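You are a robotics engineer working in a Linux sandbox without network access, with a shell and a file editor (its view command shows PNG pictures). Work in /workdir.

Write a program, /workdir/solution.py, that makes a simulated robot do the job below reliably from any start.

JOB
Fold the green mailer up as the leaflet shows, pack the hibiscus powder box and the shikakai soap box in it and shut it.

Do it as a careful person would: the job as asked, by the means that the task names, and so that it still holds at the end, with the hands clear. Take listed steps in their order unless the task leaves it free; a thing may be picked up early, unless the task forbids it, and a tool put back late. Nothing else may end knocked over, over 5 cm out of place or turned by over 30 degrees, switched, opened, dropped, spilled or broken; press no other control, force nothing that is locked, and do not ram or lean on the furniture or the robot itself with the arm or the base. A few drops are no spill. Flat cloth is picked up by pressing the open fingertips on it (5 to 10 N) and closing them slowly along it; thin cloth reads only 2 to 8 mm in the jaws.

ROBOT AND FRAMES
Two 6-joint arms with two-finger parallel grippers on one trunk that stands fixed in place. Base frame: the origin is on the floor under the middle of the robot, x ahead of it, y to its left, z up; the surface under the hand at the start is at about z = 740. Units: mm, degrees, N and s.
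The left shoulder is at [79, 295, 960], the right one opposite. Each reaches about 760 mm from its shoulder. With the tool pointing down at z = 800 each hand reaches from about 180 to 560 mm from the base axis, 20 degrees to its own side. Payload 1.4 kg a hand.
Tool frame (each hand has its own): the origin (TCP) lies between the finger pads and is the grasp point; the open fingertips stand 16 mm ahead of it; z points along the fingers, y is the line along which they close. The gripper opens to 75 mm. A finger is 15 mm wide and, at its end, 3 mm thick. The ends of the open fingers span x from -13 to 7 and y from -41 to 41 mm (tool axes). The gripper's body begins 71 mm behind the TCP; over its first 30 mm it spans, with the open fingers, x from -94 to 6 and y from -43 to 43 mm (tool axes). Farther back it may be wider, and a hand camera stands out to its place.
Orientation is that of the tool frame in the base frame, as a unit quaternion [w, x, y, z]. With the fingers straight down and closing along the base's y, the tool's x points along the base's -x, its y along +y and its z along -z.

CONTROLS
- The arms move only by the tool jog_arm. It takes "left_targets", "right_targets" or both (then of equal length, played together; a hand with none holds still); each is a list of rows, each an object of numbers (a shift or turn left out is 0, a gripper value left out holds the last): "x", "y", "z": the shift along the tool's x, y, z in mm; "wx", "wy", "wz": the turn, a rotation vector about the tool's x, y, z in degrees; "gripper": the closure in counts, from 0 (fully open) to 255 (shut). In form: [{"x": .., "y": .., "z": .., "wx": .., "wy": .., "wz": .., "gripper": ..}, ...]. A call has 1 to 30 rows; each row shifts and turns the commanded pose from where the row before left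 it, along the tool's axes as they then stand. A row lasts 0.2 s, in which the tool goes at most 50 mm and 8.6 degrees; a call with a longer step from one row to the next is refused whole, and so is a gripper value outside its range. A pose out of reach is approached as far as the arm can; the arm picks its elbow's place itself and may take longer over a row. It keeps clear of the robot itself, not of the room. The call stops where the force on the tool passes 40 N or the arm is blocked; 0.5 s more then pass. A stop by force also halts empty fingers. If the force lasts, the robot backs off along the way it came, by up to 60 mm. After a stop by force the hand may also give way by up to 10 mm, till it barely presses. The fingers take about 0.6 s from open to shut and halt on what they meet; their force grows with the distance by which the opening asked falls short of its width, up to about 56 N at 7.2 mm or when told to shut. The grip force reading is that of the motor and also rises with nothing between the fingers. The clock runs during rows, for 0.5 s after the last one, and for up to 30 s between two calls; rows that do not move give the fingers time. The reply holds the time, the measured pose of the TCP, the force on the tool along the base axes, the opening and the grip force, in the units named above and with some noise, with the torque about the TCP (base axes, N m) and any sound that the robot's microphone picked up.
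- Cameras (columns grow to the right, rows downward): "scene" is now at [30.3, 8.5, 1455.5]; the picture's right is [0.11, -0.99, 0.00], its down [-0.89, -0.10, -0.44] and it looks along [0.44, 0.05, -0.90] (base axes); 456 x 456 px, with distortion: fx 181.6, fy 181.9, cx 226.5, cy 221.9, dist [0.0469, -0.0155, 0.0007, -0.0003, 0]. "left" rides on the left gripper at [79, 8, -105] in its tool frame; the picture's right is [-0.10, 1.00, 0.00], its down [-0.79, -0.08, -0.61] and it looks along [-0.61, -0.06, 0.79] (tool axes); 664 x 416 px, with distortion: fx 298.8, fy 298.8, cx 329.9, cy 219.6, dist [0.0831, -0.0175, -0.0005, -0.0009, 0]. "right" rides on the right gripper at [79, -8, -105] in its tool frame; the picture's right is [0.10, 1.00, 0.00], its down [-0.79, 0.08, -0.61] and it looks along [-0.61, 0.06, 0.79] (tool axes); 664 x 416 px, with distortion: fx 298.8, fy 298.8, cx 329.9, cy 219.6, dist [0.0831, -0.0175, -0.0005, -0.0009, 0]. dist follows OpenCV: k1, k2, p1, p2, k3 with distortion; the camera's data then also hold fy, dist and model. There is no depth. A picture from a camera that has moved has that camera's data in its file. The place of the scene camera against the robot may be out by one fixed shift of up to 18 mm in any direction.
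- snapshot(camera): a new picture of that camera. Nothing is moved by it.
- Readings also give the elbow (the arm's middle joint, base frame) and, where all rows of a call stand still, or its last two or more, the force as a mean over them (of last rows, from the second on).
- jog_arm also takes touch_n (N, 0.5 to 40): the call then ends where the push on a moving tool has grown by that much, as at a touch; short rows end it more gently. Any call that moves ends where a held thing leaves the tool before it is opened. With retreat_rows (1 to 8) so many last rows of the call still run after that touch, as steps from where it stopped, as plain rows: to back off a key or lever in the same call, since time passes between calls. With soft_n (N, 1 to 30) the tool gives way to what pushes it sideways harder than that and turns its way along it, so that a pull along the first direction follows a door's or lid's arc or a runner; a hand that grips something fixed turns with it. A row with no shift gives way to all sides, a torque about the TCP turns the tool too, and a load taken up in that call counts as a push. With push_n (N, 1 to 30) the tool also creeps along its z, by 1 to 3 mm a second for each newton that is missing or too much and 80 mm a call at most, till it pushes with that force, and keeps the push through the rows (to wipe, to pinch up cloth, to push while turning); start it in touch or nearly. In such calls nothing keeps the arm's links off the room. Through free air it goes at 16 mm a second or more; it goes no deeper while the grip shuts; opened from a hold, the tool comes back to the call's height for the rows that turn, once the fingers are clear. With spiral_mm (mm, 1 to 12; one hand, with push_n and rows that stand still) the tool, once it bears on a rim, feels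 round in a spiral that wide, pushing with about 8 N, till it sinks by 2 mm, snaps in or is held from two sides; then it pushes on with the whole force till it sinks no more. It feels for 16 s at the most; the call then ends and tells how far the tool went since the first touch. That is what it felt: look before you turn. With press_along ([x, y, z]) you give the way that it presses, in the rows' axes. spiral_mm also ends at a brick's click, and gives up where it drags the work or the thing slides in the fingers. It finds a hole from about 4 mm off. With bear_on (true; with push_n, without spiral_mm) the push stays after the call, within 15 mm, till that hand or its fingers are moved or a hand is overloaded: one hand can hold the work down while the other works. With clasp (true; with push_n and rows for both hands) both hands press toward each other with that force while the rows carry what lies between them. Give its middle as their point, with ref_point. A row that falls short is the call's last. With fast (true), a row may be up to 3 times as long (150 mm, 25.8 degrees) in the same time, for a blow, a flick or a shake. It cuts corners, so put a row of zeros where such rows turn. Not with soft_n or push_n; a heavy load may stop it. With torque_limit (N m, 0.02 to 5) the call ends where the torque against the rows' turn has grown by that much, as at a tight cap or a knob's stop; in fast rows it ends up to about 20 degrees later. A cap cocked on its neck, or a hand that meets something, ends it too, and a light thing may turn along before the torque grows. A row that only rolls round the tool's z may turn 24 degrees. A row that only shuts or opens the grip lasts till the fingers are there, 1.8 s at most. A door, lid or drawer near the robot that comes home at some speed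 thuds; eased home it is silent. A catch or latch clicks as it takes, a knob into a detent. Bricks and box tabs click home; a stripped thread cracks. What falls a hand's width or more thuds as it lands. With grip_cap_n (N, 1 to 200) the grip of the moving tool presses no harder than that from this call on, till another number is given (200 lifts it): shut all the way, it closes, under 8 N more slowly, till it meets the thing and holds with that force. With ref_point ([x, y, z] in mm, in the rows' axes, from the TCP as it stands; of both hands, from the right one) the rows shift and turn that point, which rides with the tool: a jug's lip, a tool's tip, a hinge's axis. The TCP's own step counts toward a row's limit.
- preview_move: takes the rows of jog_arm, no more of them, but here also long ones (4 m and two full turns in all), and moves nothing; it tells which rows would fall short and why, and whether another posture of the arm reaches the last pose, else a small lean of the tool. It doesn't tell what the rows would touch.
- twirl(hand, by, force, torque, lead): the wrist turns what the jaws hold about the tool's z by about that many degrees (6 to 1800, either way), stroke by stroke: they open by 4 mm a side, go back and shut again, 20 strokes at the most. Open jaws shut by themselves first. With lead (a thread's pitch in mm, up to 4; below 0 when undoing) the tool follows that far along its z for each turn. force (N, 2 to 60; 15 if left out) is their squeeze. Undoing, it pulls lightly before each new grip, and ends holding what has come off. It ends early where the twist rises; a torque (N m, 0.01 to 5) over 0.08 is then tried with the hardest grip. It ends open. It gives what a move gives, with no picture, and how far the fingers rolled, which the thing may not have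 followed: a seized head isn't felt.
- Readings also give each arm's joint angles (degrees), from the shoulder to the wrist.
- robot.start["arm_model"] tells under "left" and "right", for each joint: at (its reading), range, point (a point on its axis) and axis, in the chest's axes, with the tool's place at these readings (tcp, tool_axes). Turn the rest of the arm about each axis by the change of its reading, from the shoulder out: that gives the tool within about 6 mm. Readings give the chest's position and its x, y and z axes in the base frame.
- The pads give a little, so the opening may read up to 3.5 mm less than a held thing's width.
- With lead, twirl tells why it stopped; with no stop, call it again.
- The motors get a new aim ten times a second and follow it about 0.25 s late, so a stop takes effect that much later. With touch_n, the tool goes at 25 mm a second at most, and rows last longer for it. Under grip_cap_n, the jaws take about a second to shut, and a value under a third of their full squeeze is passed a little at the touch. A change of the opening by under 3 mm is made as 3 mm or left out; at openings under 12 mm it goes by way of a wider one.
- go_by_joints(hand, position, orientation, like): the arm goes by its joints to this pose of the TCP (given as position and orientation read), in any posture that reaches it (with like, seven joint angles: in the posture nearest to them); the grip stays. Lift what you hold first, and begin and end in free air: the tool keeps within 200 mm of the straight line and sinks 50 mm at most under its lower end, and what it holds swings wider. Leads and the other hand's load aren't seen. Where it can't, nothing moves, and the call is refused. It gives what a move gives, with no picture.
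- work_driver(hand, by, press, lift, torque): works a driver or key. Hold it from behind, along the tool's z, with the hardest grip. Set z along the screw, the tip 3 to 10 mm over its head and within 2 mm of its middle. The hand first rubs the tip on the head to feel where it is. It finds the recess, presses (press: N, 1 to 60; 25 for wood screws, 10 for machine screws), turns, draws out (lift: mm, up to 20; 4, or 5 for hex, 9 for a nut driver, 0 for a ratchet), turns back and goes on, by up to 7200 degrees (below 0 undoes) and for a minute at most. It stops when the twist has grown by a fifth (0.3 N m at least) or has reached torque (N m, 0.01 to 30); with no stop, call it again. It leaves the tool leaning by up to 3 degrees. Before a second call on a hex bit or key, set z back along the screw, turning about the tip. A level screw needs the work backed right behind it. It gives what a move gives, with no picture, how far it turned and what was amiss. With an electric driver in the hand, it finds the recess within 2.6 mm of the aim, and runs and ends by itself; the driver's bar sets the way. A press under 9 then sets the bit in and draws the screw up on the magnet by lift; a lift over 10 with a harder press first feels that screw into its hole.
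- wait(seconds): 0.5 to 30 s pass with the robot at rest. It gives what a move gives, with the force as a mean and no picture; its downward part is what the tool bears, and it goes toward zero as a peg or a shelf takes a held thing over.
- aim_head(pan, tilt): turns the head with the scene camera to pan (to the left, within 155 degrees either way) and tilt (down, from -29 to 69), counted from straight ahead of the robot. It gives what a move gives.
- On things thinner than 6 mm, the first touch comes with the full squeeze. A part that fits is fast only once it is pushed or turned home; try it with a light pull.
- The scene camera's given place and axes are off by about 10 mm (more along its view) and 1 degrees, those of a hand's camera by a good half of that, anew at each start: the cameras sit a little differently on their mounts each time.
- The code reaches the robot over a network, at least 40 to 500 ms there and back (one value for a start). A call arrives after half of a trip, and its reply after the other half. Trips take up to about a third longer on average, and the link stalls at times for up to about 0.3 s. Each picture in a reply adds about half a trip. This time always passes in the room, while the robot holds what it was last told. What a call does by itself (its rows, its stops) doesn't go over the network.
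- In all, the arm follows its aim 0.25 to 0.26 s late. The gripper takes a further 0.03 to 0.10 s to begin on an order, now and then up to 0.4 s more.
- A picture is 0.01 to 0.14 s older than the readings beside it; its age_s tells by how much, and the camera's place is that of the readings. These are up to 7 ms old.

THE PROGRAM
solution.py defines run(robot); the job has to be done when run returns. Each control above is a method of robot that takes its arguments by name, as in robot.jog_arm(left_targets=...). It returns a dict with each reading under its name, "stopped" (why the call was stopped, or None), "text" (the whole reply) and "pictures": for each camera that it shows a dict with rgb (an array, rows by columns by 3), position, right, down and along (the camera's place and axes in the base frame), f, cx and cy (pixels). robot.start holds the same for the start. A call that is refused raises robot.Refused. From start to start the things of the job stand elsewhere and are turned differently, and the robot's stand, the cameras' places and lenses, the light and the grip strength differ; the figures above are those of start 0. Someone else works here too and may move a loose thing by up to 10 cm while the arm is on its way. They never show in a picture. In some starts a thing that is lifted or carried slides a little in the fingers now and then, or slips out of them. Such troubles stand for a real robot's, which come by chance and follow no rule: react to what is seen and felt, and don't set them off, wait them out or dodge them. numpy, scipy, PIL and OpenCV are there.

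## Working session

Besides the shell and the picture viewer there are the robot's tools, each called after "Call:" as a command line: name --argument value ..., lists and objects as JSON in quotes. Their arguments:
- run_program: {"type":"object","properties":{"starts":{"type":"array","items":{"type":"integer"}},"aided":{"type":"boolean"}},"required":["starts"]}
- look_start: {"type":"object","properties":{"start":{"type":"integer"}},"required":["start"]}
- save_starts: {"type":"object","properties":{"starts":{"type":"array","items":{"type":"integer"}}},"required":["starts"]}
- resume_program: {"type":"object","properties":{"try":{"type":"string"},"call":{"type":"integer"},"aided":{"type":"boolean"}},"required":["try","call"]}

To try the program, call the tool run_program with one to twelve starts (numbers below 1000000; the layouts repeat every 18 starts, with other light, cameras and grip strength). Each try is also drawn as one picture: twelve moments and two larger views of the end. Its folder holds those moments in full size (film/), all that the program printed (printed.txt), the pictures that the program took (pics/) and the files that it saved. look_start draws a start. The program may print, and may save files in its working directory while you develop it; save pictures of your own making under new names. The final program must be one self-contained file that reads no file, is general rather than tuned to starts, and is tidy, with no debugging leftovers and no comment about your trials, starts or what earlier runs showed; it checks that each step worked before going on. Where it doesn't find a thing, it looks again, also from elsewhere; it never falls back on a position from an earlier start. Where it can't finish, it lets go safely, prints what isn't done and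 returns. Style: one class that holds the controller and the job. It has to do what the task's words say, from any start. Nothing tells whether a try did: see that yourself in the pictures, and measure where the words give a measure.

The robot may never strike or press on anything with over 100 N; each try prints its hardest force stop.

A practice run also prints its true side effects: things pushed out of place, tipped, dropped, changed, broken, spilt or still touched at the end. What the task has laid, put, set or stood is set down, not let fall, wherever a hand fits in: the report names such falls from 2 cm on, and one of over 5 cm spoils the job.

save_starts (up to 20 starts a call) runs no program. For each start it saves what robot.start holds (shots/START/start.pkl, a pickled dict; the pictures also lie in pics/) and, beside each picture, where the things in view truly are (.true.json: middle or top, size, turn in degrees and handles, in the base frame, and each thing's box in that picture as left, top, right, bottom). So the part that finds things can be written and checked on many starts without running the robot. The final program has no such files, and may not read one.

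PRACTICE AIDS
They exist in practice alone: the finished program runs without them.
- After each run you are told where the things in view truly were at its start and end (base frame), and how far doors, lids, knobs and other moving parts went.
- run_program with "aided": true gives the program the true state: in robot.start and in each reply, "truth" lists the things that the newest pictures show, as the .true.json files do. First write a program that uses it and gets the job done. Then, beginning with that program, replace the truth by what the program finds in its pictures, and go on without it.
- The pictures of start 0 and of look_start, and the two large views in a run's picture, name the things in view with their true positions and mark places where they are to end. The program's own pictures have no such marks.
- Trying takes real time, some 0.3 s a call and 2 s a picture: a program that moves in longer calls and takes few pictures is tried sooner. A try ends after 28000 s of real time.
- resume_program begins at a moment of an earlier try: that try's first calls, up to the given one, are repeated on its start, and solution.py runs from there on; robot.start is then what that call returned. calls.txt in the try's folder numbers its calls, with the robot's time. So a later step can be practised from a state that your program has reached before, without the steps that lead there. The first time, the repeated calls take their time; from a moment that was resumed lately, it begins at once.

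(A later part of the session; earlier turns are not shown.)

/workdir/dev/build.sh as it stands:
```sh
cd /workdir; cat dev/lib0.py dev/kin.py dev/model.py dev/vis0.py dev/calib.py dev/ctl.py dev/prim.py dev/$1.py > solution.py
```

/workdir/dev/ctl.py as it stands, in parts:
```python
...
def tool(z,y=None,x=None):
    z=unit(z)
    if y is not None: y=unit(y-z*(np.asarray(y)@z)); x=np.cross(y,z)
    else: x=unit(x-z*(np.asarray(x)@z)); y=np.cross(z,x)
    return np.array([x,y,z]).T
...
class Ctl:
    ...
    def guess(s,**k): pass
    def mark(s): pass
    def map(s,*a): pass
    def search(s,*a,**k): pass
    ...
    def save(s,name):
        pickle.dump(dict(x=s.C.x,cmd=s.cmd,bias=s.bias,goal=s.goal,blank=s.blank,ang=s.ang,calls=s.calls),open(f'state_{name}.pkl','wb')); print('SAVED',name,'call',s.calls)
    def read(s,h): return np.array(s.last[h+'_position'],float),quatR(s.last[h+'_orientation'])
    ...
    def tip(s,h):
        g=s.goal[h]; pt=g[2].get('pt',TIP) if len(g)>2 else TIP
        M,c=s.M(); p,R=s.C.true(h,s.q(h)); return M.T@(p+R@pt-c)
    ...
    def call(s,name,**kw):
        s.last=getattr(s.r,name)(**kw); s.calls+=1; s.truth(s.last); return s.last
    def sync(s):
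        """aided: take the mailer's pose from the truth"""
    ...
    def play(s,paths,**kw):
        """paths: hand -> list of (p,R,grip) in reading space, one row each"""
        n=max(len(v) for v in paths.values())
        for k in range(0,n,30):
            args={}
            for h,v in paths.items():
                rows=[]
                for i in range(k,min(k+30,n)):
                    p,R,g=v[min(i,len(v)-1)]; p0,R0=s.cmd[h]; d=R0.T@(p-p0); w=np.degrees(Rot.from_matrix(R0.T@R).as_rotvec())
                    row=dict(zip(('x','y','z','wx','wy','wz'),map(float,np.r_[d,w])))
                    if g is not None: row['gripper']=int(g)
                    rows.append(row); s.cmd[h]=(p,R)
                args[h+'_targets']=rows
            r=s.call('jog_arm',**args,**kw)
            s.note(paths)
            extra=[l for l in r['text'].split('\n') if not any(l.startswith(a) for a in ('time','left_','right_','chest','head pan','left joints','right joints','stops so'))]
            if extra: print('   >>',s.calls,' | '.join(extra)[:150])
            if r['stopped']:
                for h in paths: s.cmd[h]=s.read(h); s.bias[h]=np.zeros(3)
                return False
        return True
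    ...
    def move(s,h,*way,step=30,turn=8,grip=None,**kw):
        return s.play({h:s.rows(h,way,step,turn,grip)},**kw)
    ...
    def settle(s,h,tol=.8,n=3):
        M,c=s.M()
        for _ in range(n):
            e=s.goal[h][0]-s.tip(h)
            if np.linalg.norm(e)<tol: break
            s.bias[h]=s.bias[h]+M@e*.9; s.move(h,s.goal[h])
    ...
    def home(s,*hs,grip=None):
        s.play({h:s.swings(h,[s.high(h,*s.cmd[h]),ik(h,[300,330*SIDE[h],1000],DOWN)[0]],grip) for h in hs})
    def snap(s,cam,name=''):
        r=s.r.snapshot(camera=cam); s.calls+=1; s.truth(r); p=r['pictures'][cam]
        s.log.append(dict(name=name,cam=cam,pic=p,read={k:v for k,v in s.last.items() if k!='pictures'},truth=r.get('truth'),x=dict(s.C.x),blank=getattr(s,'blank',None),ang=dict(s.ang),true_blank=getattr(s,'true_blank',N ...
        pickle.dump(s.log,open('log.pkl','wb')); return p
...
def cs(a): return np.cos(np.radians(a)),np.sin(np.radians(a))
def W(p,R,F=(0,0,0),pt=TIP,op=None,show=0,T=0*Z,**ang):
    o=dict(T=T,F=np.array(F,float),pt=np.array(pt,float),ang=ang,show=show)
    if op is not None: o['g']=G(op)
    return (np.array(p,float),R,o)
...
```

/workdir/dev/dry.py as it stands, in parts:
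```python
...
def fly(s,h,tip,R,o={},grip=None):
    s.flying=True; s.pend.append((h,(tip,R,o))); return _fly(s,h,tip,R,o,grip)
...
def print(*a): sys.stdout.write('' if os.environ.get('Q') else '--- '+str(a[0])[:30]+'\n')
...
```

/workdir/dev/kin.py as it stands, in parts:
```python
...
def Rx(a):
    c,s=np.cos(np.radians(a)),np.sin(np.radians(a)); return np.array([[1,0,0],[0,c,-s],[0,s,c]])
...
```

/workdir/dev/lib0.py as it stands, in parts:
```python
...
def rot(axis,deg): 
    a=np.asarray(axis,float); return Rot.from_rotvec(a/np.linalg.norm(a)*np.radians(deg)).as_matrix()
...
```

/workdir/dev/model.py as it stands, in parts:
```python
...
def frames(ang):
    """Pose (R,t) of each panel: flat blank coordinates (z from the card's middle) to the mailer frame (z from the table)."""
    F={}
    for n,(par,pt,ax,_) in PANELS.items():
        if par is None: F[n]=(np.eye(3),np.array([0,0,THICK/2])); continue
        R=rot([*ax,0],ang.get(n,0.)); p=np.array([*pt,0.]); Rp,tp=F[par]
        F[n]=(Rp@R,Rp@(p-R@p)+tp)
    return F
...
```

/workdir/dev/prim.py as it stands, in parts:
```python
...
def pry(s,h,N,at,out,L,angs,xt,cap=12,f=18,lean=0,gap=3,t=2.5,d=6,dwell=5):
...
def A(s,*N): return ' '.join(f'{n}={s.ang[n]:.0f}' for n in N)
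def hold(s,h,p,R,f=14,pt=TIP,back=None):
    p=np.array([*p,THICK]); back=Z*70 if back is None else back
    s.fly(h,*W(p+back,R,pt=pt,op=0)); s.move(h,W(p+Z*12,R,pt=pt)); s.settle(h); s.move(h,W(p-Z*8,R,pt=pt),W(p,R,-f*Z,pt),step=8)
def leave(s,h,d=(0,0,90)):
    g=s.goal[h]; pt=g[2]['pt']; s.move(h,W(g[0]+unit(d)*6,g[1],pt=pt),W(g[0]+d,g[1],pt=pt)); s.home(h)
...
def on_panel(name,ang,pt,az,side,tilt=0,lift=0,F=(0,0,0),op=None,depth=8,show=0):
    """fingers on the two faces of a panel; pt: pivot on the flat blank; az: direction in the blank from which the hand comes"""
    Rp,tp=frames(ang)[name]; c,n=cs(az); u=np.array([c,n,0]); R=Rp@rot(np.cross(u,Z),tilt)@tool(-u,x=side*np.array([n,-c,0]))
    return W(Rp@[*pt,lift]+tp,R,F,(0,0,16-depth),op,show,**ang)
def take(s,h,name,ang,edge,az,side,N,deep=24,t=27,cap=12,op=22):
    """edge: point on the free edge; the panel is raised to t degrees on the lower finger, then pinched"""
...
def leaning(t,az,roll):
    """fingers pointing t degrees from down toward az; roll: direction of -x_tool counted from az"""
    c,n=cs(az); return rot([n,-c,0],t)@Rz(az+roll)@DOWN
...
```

```bash
cd /workdir; cat dev/geom.py dev/mont.py dev/crop.py; ls runs/049_start13 runs/049_start13/film
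```

```text
"""offline helper: hand shapes, clearances, drawings (mailer frame)"""
for _f in ('lib0','kin','model','vis0','calib','ctl'): exec(open(f'/workdir/dev/{_f}.py').read())
from scipy.spatial import ConvexHull
def box(x,y,z): return np.array([[a,b,c] for a in x for b in y for c in z],float)
def hand_parts(op):
    P={}
    sec=[(16,-6,3),(-13,-29,7),(-42,-56,18),(-59,-82,26),(-65,-88,26)]
    for sg in (1,-1):
        for i,(a,b) in enumerate(zip(sec,sec[1:])):
            P[f'f{sg:+d}_{i}']=np.array([[x,sg*(op/2+y),z] for z,x0,t in (a,b) for x in (x0,6) for y in (0,t)],float)
    P['body']=box((-94,6),(-43,43),(-101,-65))
    P['motor']=np.array([[-44+32*np.cos(a),32*np.sin(a),z] for a in np.arange(8)*np.pi/4 for z in (-101,-200)])
    P['cam']=box((60,105),(-30,30),(-135,-90)); P['strut']=box((-12,70),(-15,15),(-135,-115))
    return P
def sample(V,step=6):
    H=ConvexHull(V); E={tuple(sorted((t[i],t[(i+1)%3]))) for t in H.simplices for i in range(3)}
    return np.concatenate([np.linspace(V[a],V[b],int(np.linalg.norm(V[a]-V[b])/step)+2) for a,b in E]),H.equations
_C={}
def placed(tip,R,op):
    if op not in _C: _C[op]={n:(V,*sample(V)) for n,V in hand_parts(op).items()}
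    p=np.asarray(tip,float)-R@TIP; out={}
    for n,(V,S,E) in _C[op].items():
        N=E[:,:3]@R.T; out[n]=(V@R.T+p,S@R.T+p,np.c_[N,E[:,3]-N@p])
    return out
def dist(S,E): return (S@E[:,:3].T+E[:,3]).max(1).min()
def clear_hands(A,B):
    return min((min(dist(a[1],b[2]),dist(b[1],a[2])),n,m) for n,a in A.items() for m,b in B.items())
_G={}
for _n,_v in PANELS.items():
    _p=np.array(_v[3],'f4'); _g=[(x,y,0) for x in np.arange(_p[:,0].min(),_p[:,0].max(),5) for y in np.arange(_p[:,1].min(),_p[:,1].max(),5) if cv2.pointPolygonTest(_p,(float(x),float(y)),False)>0]
    _e=np.concatenate([np.linspace([*a,0],[*b,0],int(np.linalg.norm(a-b)/2)+2) for a,b in zip(_p,np.roll(_p,-1,0))]); _G[_n]=np.r_[_g,_e]
def clear_mailer(A,ang,lim=12):
    F=frames(ang); out={}
    for n,G in _G.items():
        S=G@F[n][0].T+F[n][1]; d,k=min((dist(S,a[2]),k) for k,a in A.items())
        if d-1.35<lim: out[n]=(round(d-1.35),k)
    z,k=min((a[0][:,2].min(),k) for k,a in A.items())
    if z<lim: out['table']=(round(z),k)
    return out
def draw(scenes,file='/workdir/pics/a.png',sc=.8):
    rows=[]
    for ang,hands in scenes:
        F=frames(ang); ims=[]
        for V,o in ((np.array([X,-Y]),(250,260)),(np.array([X,-Z]),(250,330)),(np.array([Y,-Z]),(230,330))):
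            im=np.full((int(430*sc),int(500*sc),3),255,'u1'); f=lambda P:np.round((P@V.T+o)*sc*4).astype('i4')
            for n,v in PANELS.items(): cv2.polylines(im,[f(np.array([[*p,0] for p in v[3]])@F[n][0].T+F[n][1])],True,(0,130,0),1,cv2.LINE_AA,2)
            for A,c in zip(hands,((200,0,0),(0,0,200))):
                for a in A.values(): cv2.polylines(im,[cv2.convexHull(f(a[0]))],True,c,1,cv2.LINE_AA,2)
            ims.append(im)
        rows.append(np.hstack(ims))
    Image.fromarray(np.vstack(rows)).save(file)
def marg(h,tip,R,blank):
    M=Rz(blank[2]); return ik(h,np.array([*blank[:2],TABLE])+M@(np.asarray(tip,float)-R@TIP),M@R)
def padpose(pad,R,op,side):
    """fingertip centre when the finger on the given side (a direction) has its pad tip at pad"""
    return np.asarray(pad,float)-R[:,1]*np.sign(R[:,1]@side)*op/2
def centre(w):
    o=w[2]; return w[0]+w[1]@(TIP-o['pt'])
def hand(w,op=None):
    op=round((255-w[2]['g'])*75/255) if op is None else op
    return placed(centre(w),w[1],op)
def plate(h,w,blank):
    M=Rz(blank[2]); q,m=marg(h,centre(w),w[1],blank); p,R,pts,ax=fk(h,q,True)
    P=np.concatenate([np.linspace(a,b,6) for a,b in ((pts[2],pts[3]),(pts[3],pts[4]),(pts[4],pts[4]+R[:,2]*80))]+[[p+R@[82,0,-112]]])
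    d=np.hypot(np.maximum(P[:,0]-148,0),np.maximum(abs(P[:,2]-883)-10,0)).min()-38
    return q,m,d
def report(h,ws,angs,blank,other=None,lim=10):
    for w,ang in zip(ws,angs):
        A=hand(w); q,m,d=plate(h,w,blank)
        print(np.round(w[0]).astype(int),'m %.0f pl %.0f'%(m,d),np.round(q).astype(int),clear_mailer(A,ang,lim),('| hands %.0f %s %s'%clear_hands(A,hand(other)),clear_mailer(hand(other),ang,lim)) if other else '')
from scipy.spatial import cKDTree
def cloud(op,step=9):
    out=[]
    for n,V in hand_parts(op).items():
        H=ConvexHull(V)
        for t in H.simplices:
            a,b,c=V[t]; k=int(max(np.linalg.norm(a-b),np.linalg.norm(a-c),np.linalg.norm(b-c))/(step/3 if n[-1]=='0' else step))+1
            out+=[a+(b-a)*i/k+(c-a)*j/k for i in range(k+1) for j in range(k+1-i)]
    out=np.array(out); sc=np.where(out[:,2:]>-13,step/3,step); return out[np.unique(np.round(np.c_[out/sc,sc]),axis=0,return_index=True)[1]]-TIP
def search_hold(h,ways,blank,xs,ys,op=0,top=6,ts=(0,15,25,35,45)):
    C={}; P=[]; Mq=[]
    for w,o,ang in ways:
        if o not in C: C[o]=cloud(o)
        P.append(C[o]@w[1].T+centre(w)); F=frames(ang); Mq+=[G@F[n][0].T+F[n][1] for n,G in _G.items() if n!='base']
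    Mq=np.unique(np.round(np.concatenate(Mq)/2)*2,axis=0); Mq=Mq[Mq[:,2]>5]
    T=cKDTree(np.concatenate(P)); TM=cKDTree(Mq); c=cloud(op,14); res=[]
    for t in ts:
        for az in (range(0,360,30) if t else [0]):
            for roll in (range(0,360,45) if op==0 else (90,270)):
                ca,sa=cs(az); R=rot([sa,-ca,0],t)@Rz(az+roll)@DOWN; cr=c@R.T
                for x in xs:
                    for y in ys:
                        p=np.array([x,y,2.7]); q,m,pl=plate(h,W(p,R),blank)
                        if m<6 or pl<20: continue
                        d=T.query(cr+p,distance_upper_bound=45)[0].min()
                        if d<8: continue
                        e=TM.query(cr+p,distance_upper_bound=30)[0].min(); res.append((min(d-4,2*e,2*m,40)+.02*min(d,45)+.02*min(e,30)-t*.01,x,y,t,az,roll,d,e,m))
    for r in sorted(res)[::-1][:top]: sys.stdout.write('   hold score %.0f at (%d,%d) t%d az%d roll%d hands %.0f mailer %.0f m %.0f\n'%r)
def ikv(h,P,Rt):
    """vectorised joint margin and plate clearance"""
    s=SIDE[h]; R6=Rt@DOWN; Wp=P-R6@[-44,0,-166.3]; Wr=Wp-[60,300.*s,960]; a=np.arctan2(Wr[:,1],Wr[:,0]); c,n=np.cos(a)[:,None],np.sin(a)[:,None]
    M0=c*R6[:,0]+n*R6[:,1]; M1=-n*R6[:,0]+c*R6[:,1]; pitch=np.arctan2(M0[:,2],R6[:,2,2]); side=-np.arcsin(np.clip(M1[:,2],-1,1)); roll=np.arctan2(M1[:,0],M1[:,1])
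    u=np.hypot(Wr[:,0],Wr[:,1])-20+74*np.sin(pitch); v=Wr[:,2]+74*np.cos(pitch); d=np.hypot(u,v); L=np.hypot(245,60); b=np.arccos(np.clip((d*d-264**2-L*L)/(2*264*L),-1,1))
    q2=np.arctan2(u,v)-np.arctan2(L*np.sin(b),264+L*np.cos(b)); q3=b+np.arctan2(60,245); q=np.degrees(np.c_[-s*a,q2,q3,pitch+np.pi-q2-q3,np.pi/2+s*side,s*roll])
    m=np.minimum(np.minimum(q-QLIM[:,0],QLIM[:,1]-q).min(1),(264+L-d)/2)
    wr=np.c_[60+(u+20)*c[:,0],0*u,960+v]; Q=np.stack([wr,Wp,Wp+Rt[:,:,2]*80,P+Rt@[82,0,-112]],1)
    return m,np.hypot(np.maximum(Q[...,0]-148,0),np.maximum(abs(Q[...,2]-883)-10,0)).min(1)-38
def feas_map(ways,yaws):
    xs=np.arange(300,541,30); ys=np.arange(150,-251,-50); rows=['']*len(xs)
    for yaw in yaws:
        M=Rz(yaw); B=np.array([[x,y,TABLE] for x in xs for y in ys]); m=np.full(len(B),99.); pl=m.copy()
        for h,w in ways:
            a,b=ikv(h,B+M@(centre(w)-w[1]@TIP),np.broadcast_to(M@w[1],(len(B),3,3))); m=np.minimum(m,a); pl=np.minimum(pl,b)
        ch=np.where(m<3,'.',np.where(pl<12,'p',np.minimum(m//3,9).astype(int).astype(str))).reshape(len(xs),-1)
        rows=[r+' '+''.join(c) for r,c in zip(rows,ch)]
    sys.stdout.write('yaw '+''.join(f'{y:<10d}' for y in yaws)+' (columns y 150..-250)\n'+''.join(f'{x}{r}\n' for x,r in list(zip(xs,rows))[::-1]))
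import sys,glob
from PIL import Image
# usage: mont.py cols scale files...
cols=int(sys.argv[1]);sc=float(sys.argv[2]);f=sys.argv[3:]
ims=[Image.open(x).convert('RGB') for x in f]
ims=[i.rotate(180) if i.size==(664,416) else i for i in ims]
w=int(max(i.size[0] for i in ims)*sc);h=int(max(i.size[1] for i in ims)*sc)
W=Image.new('RGB',(w*cols,h*((len(f)+cols-1)//cols)))
from PIL import ImageDraw
for i,x in enumerate(ims):
    W.paste(x.resize((int(x.size[0]*sc),int(x.size[1]*sc)),Image.LANCZOS),(w*(i%cols),h*(i//cols)))
    ImageDraw.Draw(W).text((w*(i%cols)+3,h*(i//cols)+3),f[i].split('/')[-1],fill=(255,255,0))
W.save('/workdir/pics/a.png')
import sys
from PIL import Image,ImageDraw
# usage: crop.py cols scale x0 y0 x1 y1 files (after turning hand pictures upright)
cols=int(sys.argv[1]);sc=float(sys.argv[2]);box=tuple(map(int,sys.argv[3:7]));f=sys.argv[7:]
w,h=int((box[2]-box[0])*sc),int((box[3]-box[1])*sc)
W=Image.new('RGB',(w*cols,h*((len(f)+cols-1)//cols)))
for i,x in enumerate(f):
    im=Image.open(x).convert('RGB'); im=im.rotate(180) if im.size==(664,416) else im
    W.paste(im.crop(box).resize((w,h),Image.LANCZOS).point(lambda v:int(255*(v/255)**.75)),(w*(i%cols),h*(i//cols))); ImageDraw.Draw(W).text((w*(i%cols)+3,h*(i//cols)+3),x.split('/')[-1],fill=(255,255,0))
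W.save('/workdir/pics/a.png')
runs/049_start13:
calls.txt
film
film.png
log.pkl
pics
printed.txt
solution.py
state_front.pkl
trace.txt

runs/049_start13/film:
00_367s.png
01_386s.png
02_386s.png
03_408s.png
04_408s.png
05_429s.png
06_429s.png
07_455s.png
08_455s.png
09_464s.png
10_464s.png
11_464s.png
```

View /workdir/runs/049_start13/film.png

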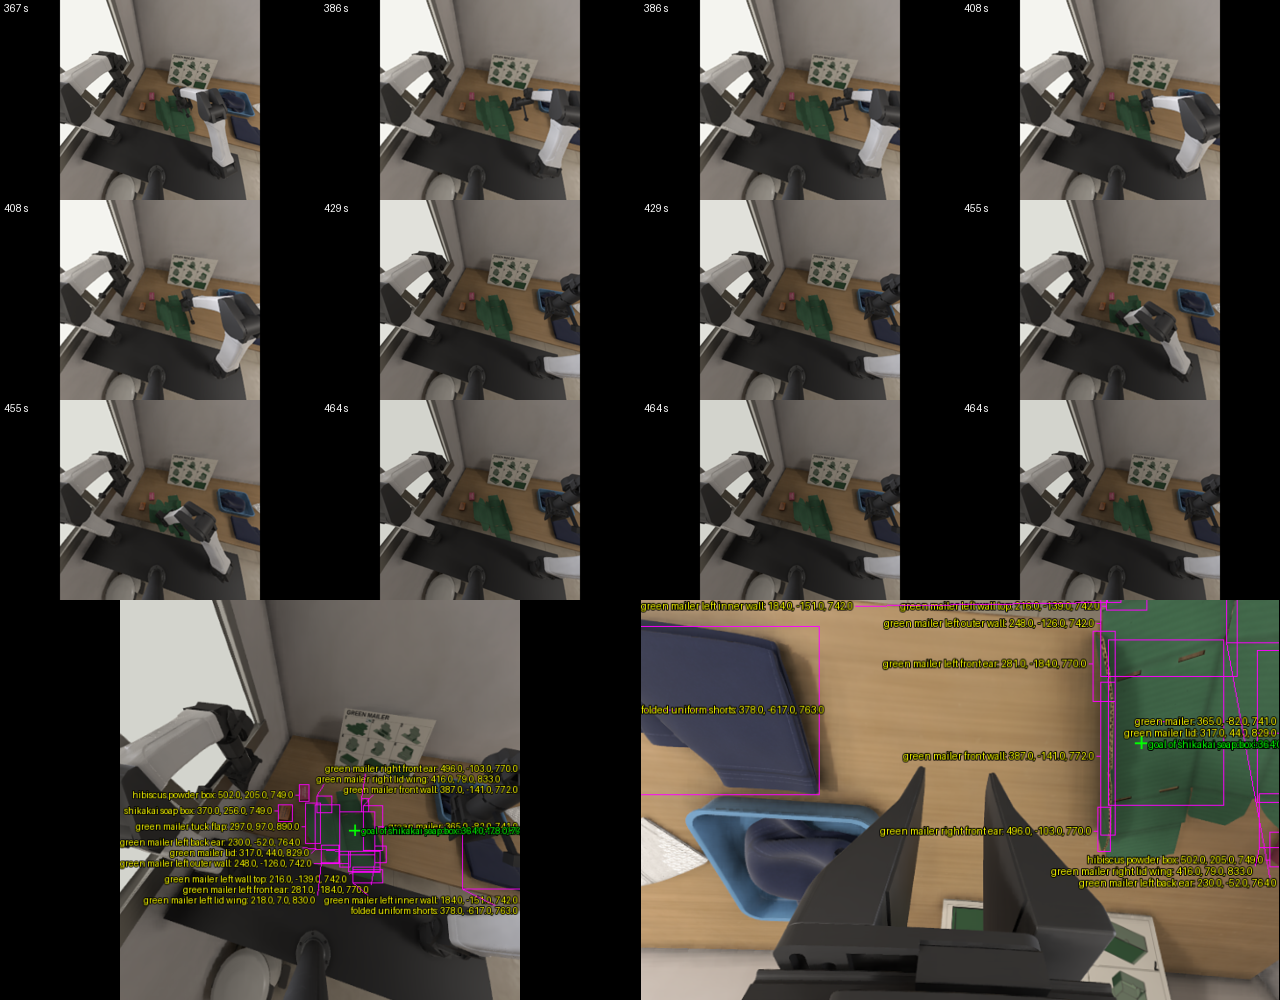

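```bash
cd /workdir; ls shots/13 shots/13/pics; python3 -c "
import json
d=json.load(open('shots/13/pics/'+[f for f in __import__('os').listdir('shots/13/pics') if 'scene.true' in f][0]))
for t in d if isinstance(d,list) else d.get('things',d): print(t)
" | cut -c1-420; ls pics
```

```text
shots/13:
pics
start.pkl

shots/13/pics:
000_left.json
000_left.png
000_left.true.json
000_right.json
000_right.png
000_right.true.json
000_scene.json
000_scene.png
000_scene.true.json
{'name': 'green mailer', 'centre': [409.0, -35.0, 741.0], 'size': [186.0, 113.0, 3.0], 'yaw': -80.0, 'tilt': 0, 'foot_top_z': [740.0, 743.0], 'box': [236, 238, 283, 266]}
{'name': 'hibiscus powder box', 'centre': [502.0, 205.0, 749.0], 'size': [90.0, 52.0, 19.0], 'yaw': 17.0, 'tilt': 0, 'foot_top_z': [740.0, 759.0], 'box': [204, 210, 215, 229]}
{'name': 'green mailer inside', 'top': [413.0, -35.0, 743.0], 'size': [142.0, 86.0], 'yaw': -80.0}
{'name': 'shikakai soap box', 'centre': [372.0, 252.0, 749.0], 'size': [78.0, 48.0, 19.0], 'yaw': -177.0, 'tilt': 0, 'foot_top_z': [740.0, 759.0], 'box': [180, 233, 198, 253]}
{'name': 'green mailer left inner wall', 'centre': [376.0, 156.0, 741.0], 'handles': [[372.0, 179.0, 741.0]], 'moves': 'turns', 'axis': [0.99, 0.17, 0.0], 'pivot': [381.0, 125.0, 741.0], 'now': 0.0, 'shut_open': [90.0, 0.0], 'box': [203, 237, 220, 261]}
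{'name': 'green mailer left wall top', 'centre': [382.0, 122.0, 741.0], 'moves': 'turns', 'axis': [0.99, 0.17, 0.0], 'pivot': [383.0, 119.0, 741.0], 'now': 0.0, 'shut_open': [90.0, 0.0], 'box': [217, 237, 222, 261]}
{'name': 'green mailer left outer wall', 'centre': [388.0, 88.0, 741.0], 'moves': 'turns', 'axis': [0.99, 0.17, 0.0], 'pivot': [393.0, 57.0, 741.0], 'now': -0.0, 'shut_open': [90.0, 0.0], 'box': [219, 236, 236, 262]}
{'name': 'green mailer left front ear', 'centre': [304.0, 63.0, 741.0], 'handles': [[305.0, 83.0, 741.0]], 'moves': 'turns', 'axis': [0.99, 0.17, 0.0], 'pivot': [306.0, 38.0, 741.0], 'now': -0.0, 'shut_open': [90.0, 0.0], 'box': [222, 262, 236, 278]}
{'name': 'folded uniform shorts', 'centre': [378.0, -617.0, 763.0], 'size': [204.0, 180.0, 15.0], 'yaw': -90.0, 'tilt': 0, 'foot_top_z': [755.0, 770.0], 'box': [389, 264, 465, 329]}
{'name': 'green mailer left back ear', 'centre': [475.0, 93.0, 741.0], 'handles': [[468.0, 111.0, 741.0]], 'moves': 'turns', 'axis': [0.99, 0.17, 0.0], 'pivot': [481.0, 68.0, 741.0], 'now': 0.0, 'shut_open': [90.0, 0.0], 'box': [226, 225, 238, 237]}
{'name': 'folded uniform shorts', 'centre': [366.0, -627.0, 747.0], 'size': [204.0, 180.0, 15.0], 'yaw': -91.0, 'tilt': 0, 'foot_top_z': [737.0, 757.0], 'box': [388, 267, 462, 333]}
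{'name': 'green mailer right inner wall', 'centre': [442.0, -227.0, 741.0], 'handles': [[446.0, -250.0, 741.0]], 'moves': 'turns', 'axis': [-0.99, -0.17, 0.0], 'pivot': [437.0, -196.0, 741.0], 'now': 0.0, 'shut_open': [90.0, 0.0], 'box': [297, 242, 318, 268]}
{'name': 'green mailer left lid wing', 'centre': [563.0, 98.0, 741.0], 'handles': [[571.0, 123.0, 741.0]], 'moves': 'turns', 'axis': [0.99, 0.17, 0.0], 'pivot': [565.0, 75.0, 741.0], 'now': 0.0, 'shut_open': [90.0, 0.0], 'box': [228, 207, 240, 225]}
{'name': 'green mailer front wall', 'centre': [323.0, -50.0, 741.0], 'moves': 'turns', 'axis': [-0.17, 0.99, 0.0], 'pivot': [354.0, -45.0, 741.0], 'now': 0.0, 'shut_open': [90.0, 0.0], 'box': [235, 262, 284, 282]}
{'name': 'green mailer right front ear', 'centre': [343.0, -163.0, 741.0], 'handles': [[351.0, -182.0, 741.0]], 'moves': 'turns', 'axis': [-0.99, -0.17, 0.0], 'pivot': [337.0, -139.0, 741.0], 'now': -0.0, 'shut_open': [90.0, 0.0], 'box': [282, 267, 297, 282]}
{'name': 'green mailer right wall top', 'centre': [436.0, -193.0, 741.0], 'moves': 'turns', 'axis': [-0.99, -0.17, 0.0], 'pivot': [436.0, -189.0, 741.0], 'now': 0.0, 'shut_open': [90.0, 0.0], 'box': [296, 242, 301, 267]}
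a.png
ov0.png
ov1.png
```

```bash
cd /workdir; cat > dev/e28.py <<'E'
def run(robot):
    s=Ctl(robot,('033_start13','wing')); h='right'; N=('back','lid','wingR')
    def say(t): print(t,s.tip(h)-s.goal[h][0],A(s,*N),s.true_blank,s.last[h+'_opening'],s.last[h+'_gripper_force'])
    s.mark()
    pt=take(s,h,'wingR',{'wingR':s.ang['wingR']},(136,178),-25,1,N,cap=10); s.snap(h)
    P=lambda a,w,b,op=None,d=0:on_panel('wingR',dict(back=a,wingR=w),pt+d*np.array(cs(b)),b,1,show=a in(60,150),op=op)
    for ks in (((15,27,-22),(30,25,-10)),((45,22,3),(60,20,15)),((75,17,27),(90,15,35)),((105,12,38),(123,10,40)),((135,5,40),(150,0,40))):
        s.move(h,*[P(*k) for k in ks],step=14,turn=6); say(ks[-1][0])
    s.map(-100,-90,-80,-70)
    s.search('left',(-60,-20,20),(-40,-20,0),ts=(35,45,55,62),top=8)
E
cd dev; time python3 dry.py e28; cat ../runs/035_start13/printed.txt | cut -c1-200 | head -20
```

```text
--- take
--- 30
--- 60
--- 90
--- 123
r [121 -37  90] m4  q[ 16  16 171 -66  54 -70]
r [121 -55  65] m-31 PLATE-28  q[  20   56  175 -119   58  -79]
--- 150
yaw -100      -90       -80       -70        (columns y 150..-250)
540 ..11..... ......... ......... .........
510 342...... ......... ......... .........
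480 52....11. .1111.... ......... .........
450 pp.....2. 31...3... ......... .........
420 p........ p....p... .1121.... .........
390 p........ ......... 1...2.... .........
360 p........ ......... ......... .123.....
330 p........ ......... ......... ...p.....
300 p........ ......... ......... .........
   hold score 5 at (-60,-40) t55 az30 roll90 hands inf mailer 2 m 27
   hold score 5 at (-60,-20) t62 az120 roll225 hands 26 mailer 3 m 27
   hold score 5 at (-60,0) t55 az30 roll135 hands inf mailer 2 m 8
   hold score 5 at (-60,-40) t55 az0 roll135 hands inf mailer 2 m 36
   hold score 5 at (20,-40) t55 az90 roll0 hands inf mailer 2 m 40
   hold score 5 at (-20,-40) t55 az90 roll0 hands inf mailer 2 m 42
   hold score 4 at (-60,-40) t45 az90 roll270 hands inf mailer 2 m 49
   hold score 4 at (-60,-40) t45 az90 roll0 hands inf mailer 2 m 43
hold [385.8 -20.6 -89.9]
take [back=0 lid=-0 wingR=8 op22.3 [ 0.1  0.4 -0.2]] [back=0 lid=-0 wingR=9 op22.3 [ 0.2 -2.3 -0.6]] [back=1 lid=-0 wingR=18 op22.3 [ 2.8 -2.9 -3.5]] [back=0 lid=-0 wingR=26 op2.5 [-0.9 -0.7 -0.1]]
30 [  1.2   4.3 -12.9] back=17 lid=11 wingR=28 (386.0, -21.0, 741.0, -90.0, 0) 2.7 9.6
60 [ 2.1  5.9 -7.4] back=49 lid=11 wingR=22 (386.0, -21.0, 741.0, -90.0, 0) 2.7 9.9
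90 [ 3.8  6.1 -3.2] back=82 lid=8 wingR=16 (386.0, -21.0, 741.0, -90.0, 0) 2.7 10.0
123 [4.3 6.3 0.3] back=115 lid=8 wingR=12 (386.0, -21.0, 741.0, -90.0, 0) 2.7 9.8
held [4.2 6.1 0.2] back=115 lid=8 wingR=12 (386.0, -21.0, 741.0, -90.0, 0) 2.7 10.0
rest back=63 lid=1 wingR=12
SAVED back call 93
real	0m3.235s
user	0m2.898s
sys	0m0.193s
```

```bash
cd /workdir; cat >> dev/prim.py <<'E'
def side_ang(k,o,t,i): n='RL'[k<0]; return {'outer'+n:o,'top'+n:t,'inner'+n:i}
def side_pt(k,o,t,i,r,y=0,v=0):
    """point on the inner wall, r from its hinge, v off its middle plane toward its inner face"""
    R,p=frames(side_ang(k,o,t,i))['inner'+'RL'[k<0]]; return R@[k*(163.1+r),y,v]+p
def side_R(k,a,lean,flip=1):
    """fingers pointing inward along a wall that stands at a degrees; leaning toward the lid"""
    return rot(-k*Y,a-90)@Rx(lean)@tool(-Z,x=flip*Y)
def raise_side(s,h,k,a0,path,lean,flip,y=0,op=30,f=5,deep=22,dwell=5):
    n='RL'[k<0]; L=62.2; out=k*X; ax=-k*Y; t=25; R=side_R(k,t,lean,flip); po=np.array([0,np.sign(R[2,1])*-op/2,16]); po[0]=6*np.sign(-R[2,0]) if lean else 0
    d=min(deep,(L*np.sin(np.radians(a0))-2.7)/np.sin(np.radians(t))); e=np.array([k*(160+(L+3)*np.cos(np.radians(a0))),y,1.35])
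    s.fly(h,*W(e+out*8+Z*50,R,pt=po,op=op)); s.move(h,W(e+out*8+Z*6,R,pt=po)); s.settle(h)
    s.move(h,W(e+out*8,R,-1.5*Z,po),W(e-out*(d+4),R,-Z-out,po),step=6)
    def Q(o,b,op=None,f=0,r=0,show=0):
        p=side_pt(k,o,b/2,b/2,L-d+r,y); R=side_R(k,o+b,lean,flip); F=-f*Z
        return W(p,R,F,po*[1,0,1],op,show,T=(ax*min(9*o,4*o+65)+np.cross([k*93.3,y,0]-p,F))*(f>0),**side_ang(k,o,b/2,b/2))
    s.move(h,W(side_pt(k,0,t/2,t/2,L-d,y,-1.35),R,pt=po,**side_ang(k,0,t/2,t/2)),step=6)
    s.move(h,Q(0,t,0),Q(0,t),Q(0,t),Q(0,t),step=5,grip_cap_n=200)
    for o,b in path: s.move(h,Q(o,b,f=f,show=(o,b)==path[-1]),turn=4,step=12)
    if dwell: s.call('wait',seconds=dwell)
    o2,b2=.55*o-5,max(0,.55*b-12); s.move(h,*[Q(o2+(o-o2)*u,b2+(b-b2)*u,f=f*u) for u in (.75,.5,.25,0)],step=15)
    s.move(h,Q(o2,b2,op),Q(o2,b2),Q(o2,b2),Q(o2,b2,r=d+15),step=10); s.snap(h); s.sync(); print('raised',A(s,'outer'+n,'top'+n,'inner'+n),s.blank)
E
cat > dev/e29.py <<'E'
def run(robot):
    s=Ctl(robot,('033_start13','nominal')); h='right'; N=('innerR','topR','outerR')
    pry(s,h,N,(163.1,0),X,62.2,(15,25),-Y,lean=0,dwell=0); s.guess(innerR=12); s.mark()
    raise_side(s,h,1,s.ang['innerR']+s.ang['topR'],((10,28),(25,36),(40,45),(55,55),(70,62),(80,66)),28,FL)
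    s.map(-110,-90,-70,-50)
    s.home(h); s.save('raised')
FL=-1
E
cd dev; python3 dry.py e29; sed -i 's/FL=-1/FL=1/' e29.py;  python3 dry.py e29
```

```text
--- ('innerR', 'topR', 'outerR')
r [68  0 92] m-1  q[ 52  64  57  89 145  53]
--- raised
yaw -110      -90       -70       -50        (columns y 150..-250)
540 ........5 .....16.. ......... .........
510 .......26 .....562. ......... .........
480 .......46 .....665. ...2..... .........
450 .......56 ....2665. ..162.... .........
420 ......156 ....2665. ..366.... .........
390 ......ppp ....2665. ..5662... .........
360 ......ppp ....2674. ..5663... 1........
330 ......ppp ....2674. ..4664... 353......
300 ......ppp ....pppp. ..pppp... 3662.....
--- ('innerR', 'topR', 'outerR')
  FLY right 49/71 {'table': (3, 'f-1_0')} hands 437
  FLY right 51/71 {'table': (-5, 'f-1_0')} hands 453
  FLY right 53/71 {'table': (-22, 'cam')} hands 418
  FLY right 55/71 {'table': (-35, 'cam')} hands 367
  FLY right 57/71 {'table': (-37, 'cam')} hands 383
  FLY right 59/71 {'table': (-40, 'cam')} hands 422
  FLY right 61/71 {'table': (-35, 'cam')} hands 451
  FLY right 63/71 {'table': (-19, 'cam')} hands 437
  FLY right 65/71 {'table': (-3, 'f+1_0')} hands 385
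r [232   0  51] m-49  q[ -20   32  154  -30   24 -167]
r [232   0   7] m-49 table:-5(body) q[ -20   47  152  -42   24 -167]
r [232   0   1] m-49 table:-11(body) q[ -20   49  151  -43   24 -167]
r [198   0   1] m-32 table:-11(body) q[ -11   54  155  -68   29 -150]
r [200   0  19] m-33 table:6(body) q[ -12   47  157  -62   28 -151]
r [199   0  20] m-36 table:-6(body) q[ -14   51  155  -62   27 -154]
r [199   0  20] m-36 table:-6(body) q[ -14   51  155  -62   27 -154]
r [199   0  20] m-36 table:-6(body) q[ -14   51  155  -62   27 -154]
r [199   0  20] m-36 table:-6(body) q[ -14   51  155  -62   27 -154]
r [193   0  40] m-40  q[  -7   33  160  -47   41 -158]
r [175   0  68] m-39  q[  10    8  160  -23   70 -157]
r [148   0  88] m-33  q[  30    3  148    1   99 -151]
r [117   0  97] m-24  q[  46   17  128   27  123 -142]
r [87  0 97] m-11  q[  54   37  105   55  137 -129]
r [68  0 92] m-1  q[  58   53   87   77  142 -119]
r [ 91   0 100] m-15  q[  53   31  111   47  133 -133]
r [116   0 101] m-25  q[  44   13  131   23  119 -143]
r [141   0  95] m-32  q[  31    2  147    3   99 -150]
r [165   0  82] m-37  q[  14    3  158  -16   74 -155]
r [165   0  82] m-37  q[  14    3  158  -16   74 -155]
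r [165   0  82] m-37  q[  14    3  158  -16   74 -155]
r [165   0  82] m-37  q[  14    3  158  -16   74 -155]
r [181   0 115] m-41  q[   9   -7  155   -2   71 -159]
--- raised
yaw -110      -90       -70       -50        (columns y 150..-250)
540 ......... ......... ......... .........
510 ......... ......... ......... .........
480 ......... ......... ......... .........
450 ......... ......... ......... .........
420 ......... ......... ......... .........
390 ......... ......... ......... .........
360 ......... ......... ......... .........
330 ......... ......... ......... .........
300 ......... ......... ......... .........
```

```bash
cd /workdir; cat >> dev/prim.py <<'E'
def roll_way(k,o,b,a,op,lean,flip,r=42,y=0,F=None,show=0,gap=0):
    R=side_R(k,a,lean,flip); po=np.array([6*np.sign(-R[2,0]),np.sign(R[:,1]@(-k*X))*(op/2+1),16]); p=side_pt(k,o,b/2,b/2,r,y,-1.35-gap)
    return W(p,R,(0,0,0) if F is None else (k*F[0],0,F[1]),po,op,show,**side_ang(k,o,b/2,b/2))
def roll_side(s,h,k,lean,flip,y=0):
    n='RL'[k<0]; N=('outer'+n,'top'+n,'inner'+n); o0=s.ang[N[0]]; b0=s.ang[N[1]]+s.ang[N[2]]
    Q=lambda *a,**kw:roll_way(k,*a[:4],lean,flip,y=y,**kw)
    def st(t): print(t,A(s,*N),'e',s.tip(h)-s.goal[h][0],'op',s.last[h+'_opening'],s.last[h+'_gripper_force'],s.true_blank)
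    w=Q(o0,b0,30,20,gap=22); s.fly(h,w[0]+Z*40+k*X*25,*w[1:]); s.move(h,w); s.settle(h); s.move(h,Q(o0,b0,30,20),step=8)
    s.move(h,Q((o0+90)/2,b0+15,45,40,F=(-2,0)),Q(90,b0+35,60,60,F=(-4,-2),show=1),step=10,turn=5); st('up')
    s.move(h,Q(90,70,75,75,F=(-4,-4)),Q(90,90,88,75,F=(-3,-5),show=1),step=10,turn=5); st('level')
    def D(b,f): return Q(90,b,90,96.5-abs(side_pt(k,90,b/2,b/2,42,0,-2.35)[0]),F=f,show=b==135)
    s.move(h,D(105,(-4,-5)),D(120,(-4,-5)),D(135,(-4,-5)),step=6); st('half')
    s.move(h,D(150,(-3,-4)),D(160,(-3,-4)),step=4); st('low')
    R=side_R(k,90,lean,flip); P=lambda op,f,z=24:W([k*89.9,y,z],R,-f*Z,[6*np.sign(-R[2,0]),0,16],op,T=-k*Y*400)
    s.move(h,P(18,5),P(18,5),P(18,5)); st('18'); s.move(h,P(13,5),P(13,5),P(13,5)); st('13'); s.move(h,P(0,5),P(0,5),P(0,5)); st('shut')
    s.move(h,P(0,15),P(0,15),P(0,15)); st('press'); s.move(h,P(30,0),P(30,0),P(30,0)); st('open'); s.move(h,P(30,0,110))
E
cat > dev/e29.py <<'E'
def run(robot):
    s=Ctl(robot,('033_start13','nominal')); h='right'; N=('innerR','topR','outerR')
    pry(s,h,N,(163.1,0),X,62.2,(15,25),-Y,lean=0,dwell=0); s.guess(innerR=12); s.mark()
    raise_side(s,h,1,s.ang['innerR']+s.ang['topR'],((10,28),(25,36),(40,45),(55,55),(70,60),(78,62)),34,-1); s.guess(outerR=38,topR=12,innerR=12)
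    s.home(h); s.save('raised'); s.mark()
    hold(s,'left',(-45,0),leaning(25,0,0),20)
    roll_side(s,h,1,28,-1); s.map(-110,-90,-70,-50)
    s.home(h); leave(s,'left'); s.snap('scene'); s.sync(); s.save('rolled')
E
cd dev; python3 dry.py e29
```

```text
--- ('innerR', 'topR', 'outerR')
r [199   0  20] m26 table:6(cam)
r [199   0  20] m26 table:6(cam)
r [199   0  20] m26 table:6(cam)
r [199   0  20] m26 table:6(cam)
--- raised
--- up
r [46  0 70] m54 HANDS12 
--- level
r [47  0 59] m57 HANDS10 
r [50  0 48] m55 HANDS11 
r [56  0 38] m54 HANDS13 
--- half
r [64  0 30] m53 HANDS16 
r [71  0 26] m52 HANDS17 
--- low
r [90  0 24] m51 innerR:-4(f+1_0)
r [90  0 24] m51 innerR:-4(f+1_0)
r [90  0 24] m51 innerR:-4(f+1_0)
--- 18
r [90  0 24] m51 innerR:-4(f+1_0)
r [90  0 24] m51 innerR:-4(f+1_0)
r [90  0 24] m51 innerR:-4(f+1_0)
--- 13
r [90  0 24] m51 outerR:-5(f-1_1) topR:-5(f-1_1) innerR:-6(f+1_1)
r [90  0 24] m51 outerR:-5(f-1_1) topR:-5(f-1_1) innerR:-6(f+1_1)
r [90  0 24] m51 outerR:-5(f-1_1) topR:-5(f-1_1) innerR:-6(f+1_1)
--- shut
r [90  0 24] m51 outerR:-5(f-1_1) topR:-5(f-1_1) innerR:-6(f+1_1)
r [90  0 24] m51 outerR:-5(f-1_1) topR:-5(f-1_1) innerR:-6(f+1_1)
r [90  0 24] m51 outerR:-5(f-1_1) topR:-5(f-1_1) innerR:-6(f+1_1)
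--- press
--- open
yaw -110      -90       -70       -50        (columns y 150..-250)
540 ......... .141..... ......... .........
510 .42...... .5962.... .22...... .........
480 16641.... 389972... 1674..... .........
450 444451... 6999861.. 49885.... .........
420 321235... 9999885.. 898883... .........
390 p...ppp.. 99998882. 998884... .........
360 .....ppp. 77788886. 998885... 331......
330 ......pp. 555677851 9988861.. 7861.....
300 ......pp. pppppppp. 7988861.. pppp.....
```

```bash
cd /workdir; sed -i 's/hold(s,.left.,(-45,0),leaning(25,0,0),20)/hold(s,"left",(-62,0),leaning(25,0,0),20)/' dev/e29.py; sh dev/build.sh e29
```

```text
(no output)
```

Call:
resume_program --try "033_start13" --call 52 --aided true

```text
start 13: the program ran to its end; ended at 188 s after 54 calls; force stops 4, the hardest at 40 N; side effects: none; picture: runs/050_start13/film.png
truly, at the start (base frame, mm): green mailer middle [409.0, -35.0, 741.0], turned -80.0 degrees; hibiscus powder box middle [502.0, 205.0, 749.0], turned 17.0 degrees; green mailer inside top [413.0, -35.0, 743.0], turned -80.0 degrees; shikakai soap box middle [372.0, 252.0, 749.0], turned -177.0 degrees; green mailer left inner wall middle [376.0, 156.0, 741.0], turned to 0.0 degrees (shut 90.0, open 0.0); green mailer left wall top middle [382.0, 122.0, 741.0], turned to 0.0 degrees (shut 90.0, open 0.0); green mailer left outer wall middle [388.0, 88.0, 741.0], turned to -0.0 degrees (shut 90.0, open 0.0); green mailer left front ear middle [304.0, 63.0, 741.0], turned to -0.0 degrees (shut 90.0, open 0.0); folded uniform shorts middle [378.0, -617.0, 763.0], turned -90.0 degrees; green mailer left back ear middle [475.0, 93.0, 741.0], turned to 0.0 degrees (shut 90.0, open 0.0);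 folded uniform shorts middle [366.0, -627.0, 747.0], turned -91.0 degrees; green mailer right inner wall middle [442.0, -227.0, 741.0], turned to 0.0 degrees (shut 90.0, open 0.0); green mailer left lid wing middle [563.0, 98.0, 741.0], turned to 0.0 degrees (shut 90.0, open 0.0); green mailer front wall middle [323.0, -50.0, 741.0], turned to 0.0 degrees (shut 90.0, open 0.0); green mailer right front ear middle [343.0, -163.0, 741.0], turned to -0.0 degrees (shut 90.0, open 0.0); green mailer right wall top middle [436.0, -193.0, 741.0], turned to 0.0 degrees (shut 90.0, open 0.0)
truly, at the end (base frame, mm): green mailer middle [387.0, -6.0, 742.0], turned -91.0 degrees; hibiscus powder box middle [502.0, 205.0, 749.0], turned 17.0 degrees; green mailer inside top [391.0, -6.0, 743.0], turned -91.0 degrees; shikakai soap box middle [372.0, 252.0, 749.0], turned -177.0 degrees; green mailer right inner wall middle [385.0, -200.0, 742.0], turned to -0.4 degrees (shut 90.0, open 0.0); green mailer left inner wall middle [389.0, 188.0, 742.0], turned to 0.1 degrees (shut 90.0, open 0.0); green mailer right wall top middle [386.0, -166.0, 742.0], turned to 0.6 degrees (shut 90.0, open 0.0); green mailer left wall top middle [389.0, 154.0, 742.0], turned to -0.1 degrees (shut 90.0, open 0.0); green mailer right front ear middle [299.0, -120.0, 742.0], turned to 0.1 degrees (shut 90.0, open 0.0); green mailer right outer wall middle [386.0, -131.0, 742.0], turned to 0.0 degrees (shut 90.0, open 0.0); green mailer left front ear middle [302.0, 110.0, 742.0], turned to 0.0 degrees (shut 90.0, open 0.0); green mailer left outer wall middle [389.0, 119.0, 742.0], turned to 0.0 degrees (shut 90.0, open 0.0); green mailer right back ear middle [473.0, -122.0, 742.0], turned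 to 0.1 degrees (shut 90.0, open 0.0); folded uniform shorts middle [378.0, -617.0, 763.0], turned -90.0 degrees; green mailer left back ear middle [475.0, 108.0, 742.0], turned to 0.1 degrees (shut 90.0, open 0.0); folded uniform shorts middle [366.0, -627.0, 747.0], turned -91.0 degrees
truly, parts that move: green mailer left inner wall turns from 90 (shut) to 0 (open) degrees: 0 at the start, 0 to 0.1 on the way, 0.1 at the end; green mailer left wall top turns from 90 (shut) to 0 (open) degrees: 0 at the start, -0.1 to 0 on the way, -0.1 at the end; green mailer left outer wall turns from 90 (shut) to 0 (open) degrees: -0 at the start, -0 to 0.1 on the way, 0 at the end; green mailer left front ear turns from 90 (shut) to 0 (open) degrees: -0 at the start, -0 to -0 on the way, 0 at the end; green mailer left back ear turns from 90 (shut) to 0 (open) degrees: 0 at the start, 0 to 0.1 on the way, 0.1 at the end; green mailer right inner wall turns from 90 (shut) to 0 (open) degrees: 0 at the start, -0.6 to 13.8 on the way, -0.4 at the end; green mailer left lid wing turns from 90 (shut) to 0 (open) degrees: 0 at the start, 0 to 0 on the way, 0 at the end; green mailer front wall turns from 90 (shut) to 0 (open) degrees: 0 at the start, 0 to 0.1 on the way, 0.1 at the end
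('innerR', 'topR', 'outerR') [0 0 -0 g0 o65.4,-2.7 i-5.4,-0.2] [0 1 -0 g8 o63.0,-2.6 i-4.3,-0.1] [8 8 -0 g10 o60.8,14.3 i-3.8,0.1] [14 13 -0 g8 o56.0,25.3 i-4.6,0.6] rest [-0.6, 0.8, -0.1]
raised outerR=-0 topR=1 innerR=-1 [385.7 -20.7 -89.8]
SAVED raised call 80
   >> 88 stopped in row 2 (right hand): the force on the tool passed its limit at 40 N (the readings are from after the stop); the commanded pose is now the me
   >> 89 stopped in row 4 (right hand): the force on the tool passed its limit at 40 N (the readings are from after the stop); the commanded pose is now the me
   >> 90 stopped in row 4 (right hand): the force on the tool passed its limit at 40 N (the readings are from after the stop); the commanded pose is now the me
   >> 91 stopped in row 3 (right hand): the force on the tool passed its limit at 40 N (the readings are from after the stop); the commanded pose is now the me
up outerR=-0 topR=1 innerR=-1 e [-10.9  -6.1 -14.1] op 60.3 0.1 (387.0, -2.0, 742.0, -92.0, 0)
level outerR=-0 topR=1 innerR=-1 e [ -6.3  -9.1 -21. ] op 75.0 0.1 (387.0, -2.0, 742.0, -92.0, 0)
half outerR=-0 topR=1 innerR=-1 e [-16.7  -4.  -16.5] op 40.9 0.0 (387.0, -2.0, 742.0, -92.0, 0)
low outerR=-0 topR=1 innerR=-1 e [-14.3  -3.2 -14.8] op 26.0 0.0 (387.0, -2.0, 742.0, -92.0, 0)
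18 outerR=-0 topR=1 innerR=-1 e [  8.3  -9.8 -20.4] op 18.1 0.5 (387.0, -4.0, 742.0, -91.0, 0)
13 outerR=-0 topR=1 innerR=-1 e [  8.8  -9.4 -20.5] op 13.0 0.4 (387.0, -5.0, 742.0, -91.0, 0)
shut outerR=-0 topR=1 innerR=-0 e [ 10.   -9.8 -21.3] op 0.0 40.4 (387.0, -7.0, 742.0, -91.0, 0)
press outerR=-0 topR=1 innerR=-0 e [ 11.3 -12.5 -22.6] op 0.0 40.9 (386.0, -8.0, 741.0, -91.0, 0)
open outerR=0 topR=1 innerR=-0 e [ 16.   -1.6 -16.1] op 30.0 0.1 (387.0, -6.0, 742.0, -91.0, 0)
SAVED rolled call 106
```

```bash
cd /workdir; python3 - <<'E'
import re
p='dev/e29.py'; t=open(p).read()
t=t.replace("(15,25),-Y,lean=0,dwell=0); s.guess(innerR=12)","(15,25,33),-Y,lean=0,dwell=0,d=0); s.guess(innerR=12); assert s.ang['innerR']+s.ang['topR']>4")
t=t.replace("s.home(h); s.save('raised')","assert s.ang['outerR']>20; s.home(h); s.save('raised')")
open(p,'w').write(t)
p='dev/ctl.py'; t=open(p).read()
t=t.replace("print('   >>',s.calls,' | '.join(extra)[:150])","print('   >>',s.calls,' | '.join(extra)[:90])")
open(p,'w').write(t)
E
sh dev/build.sh e29
```

```text
(no output)
```

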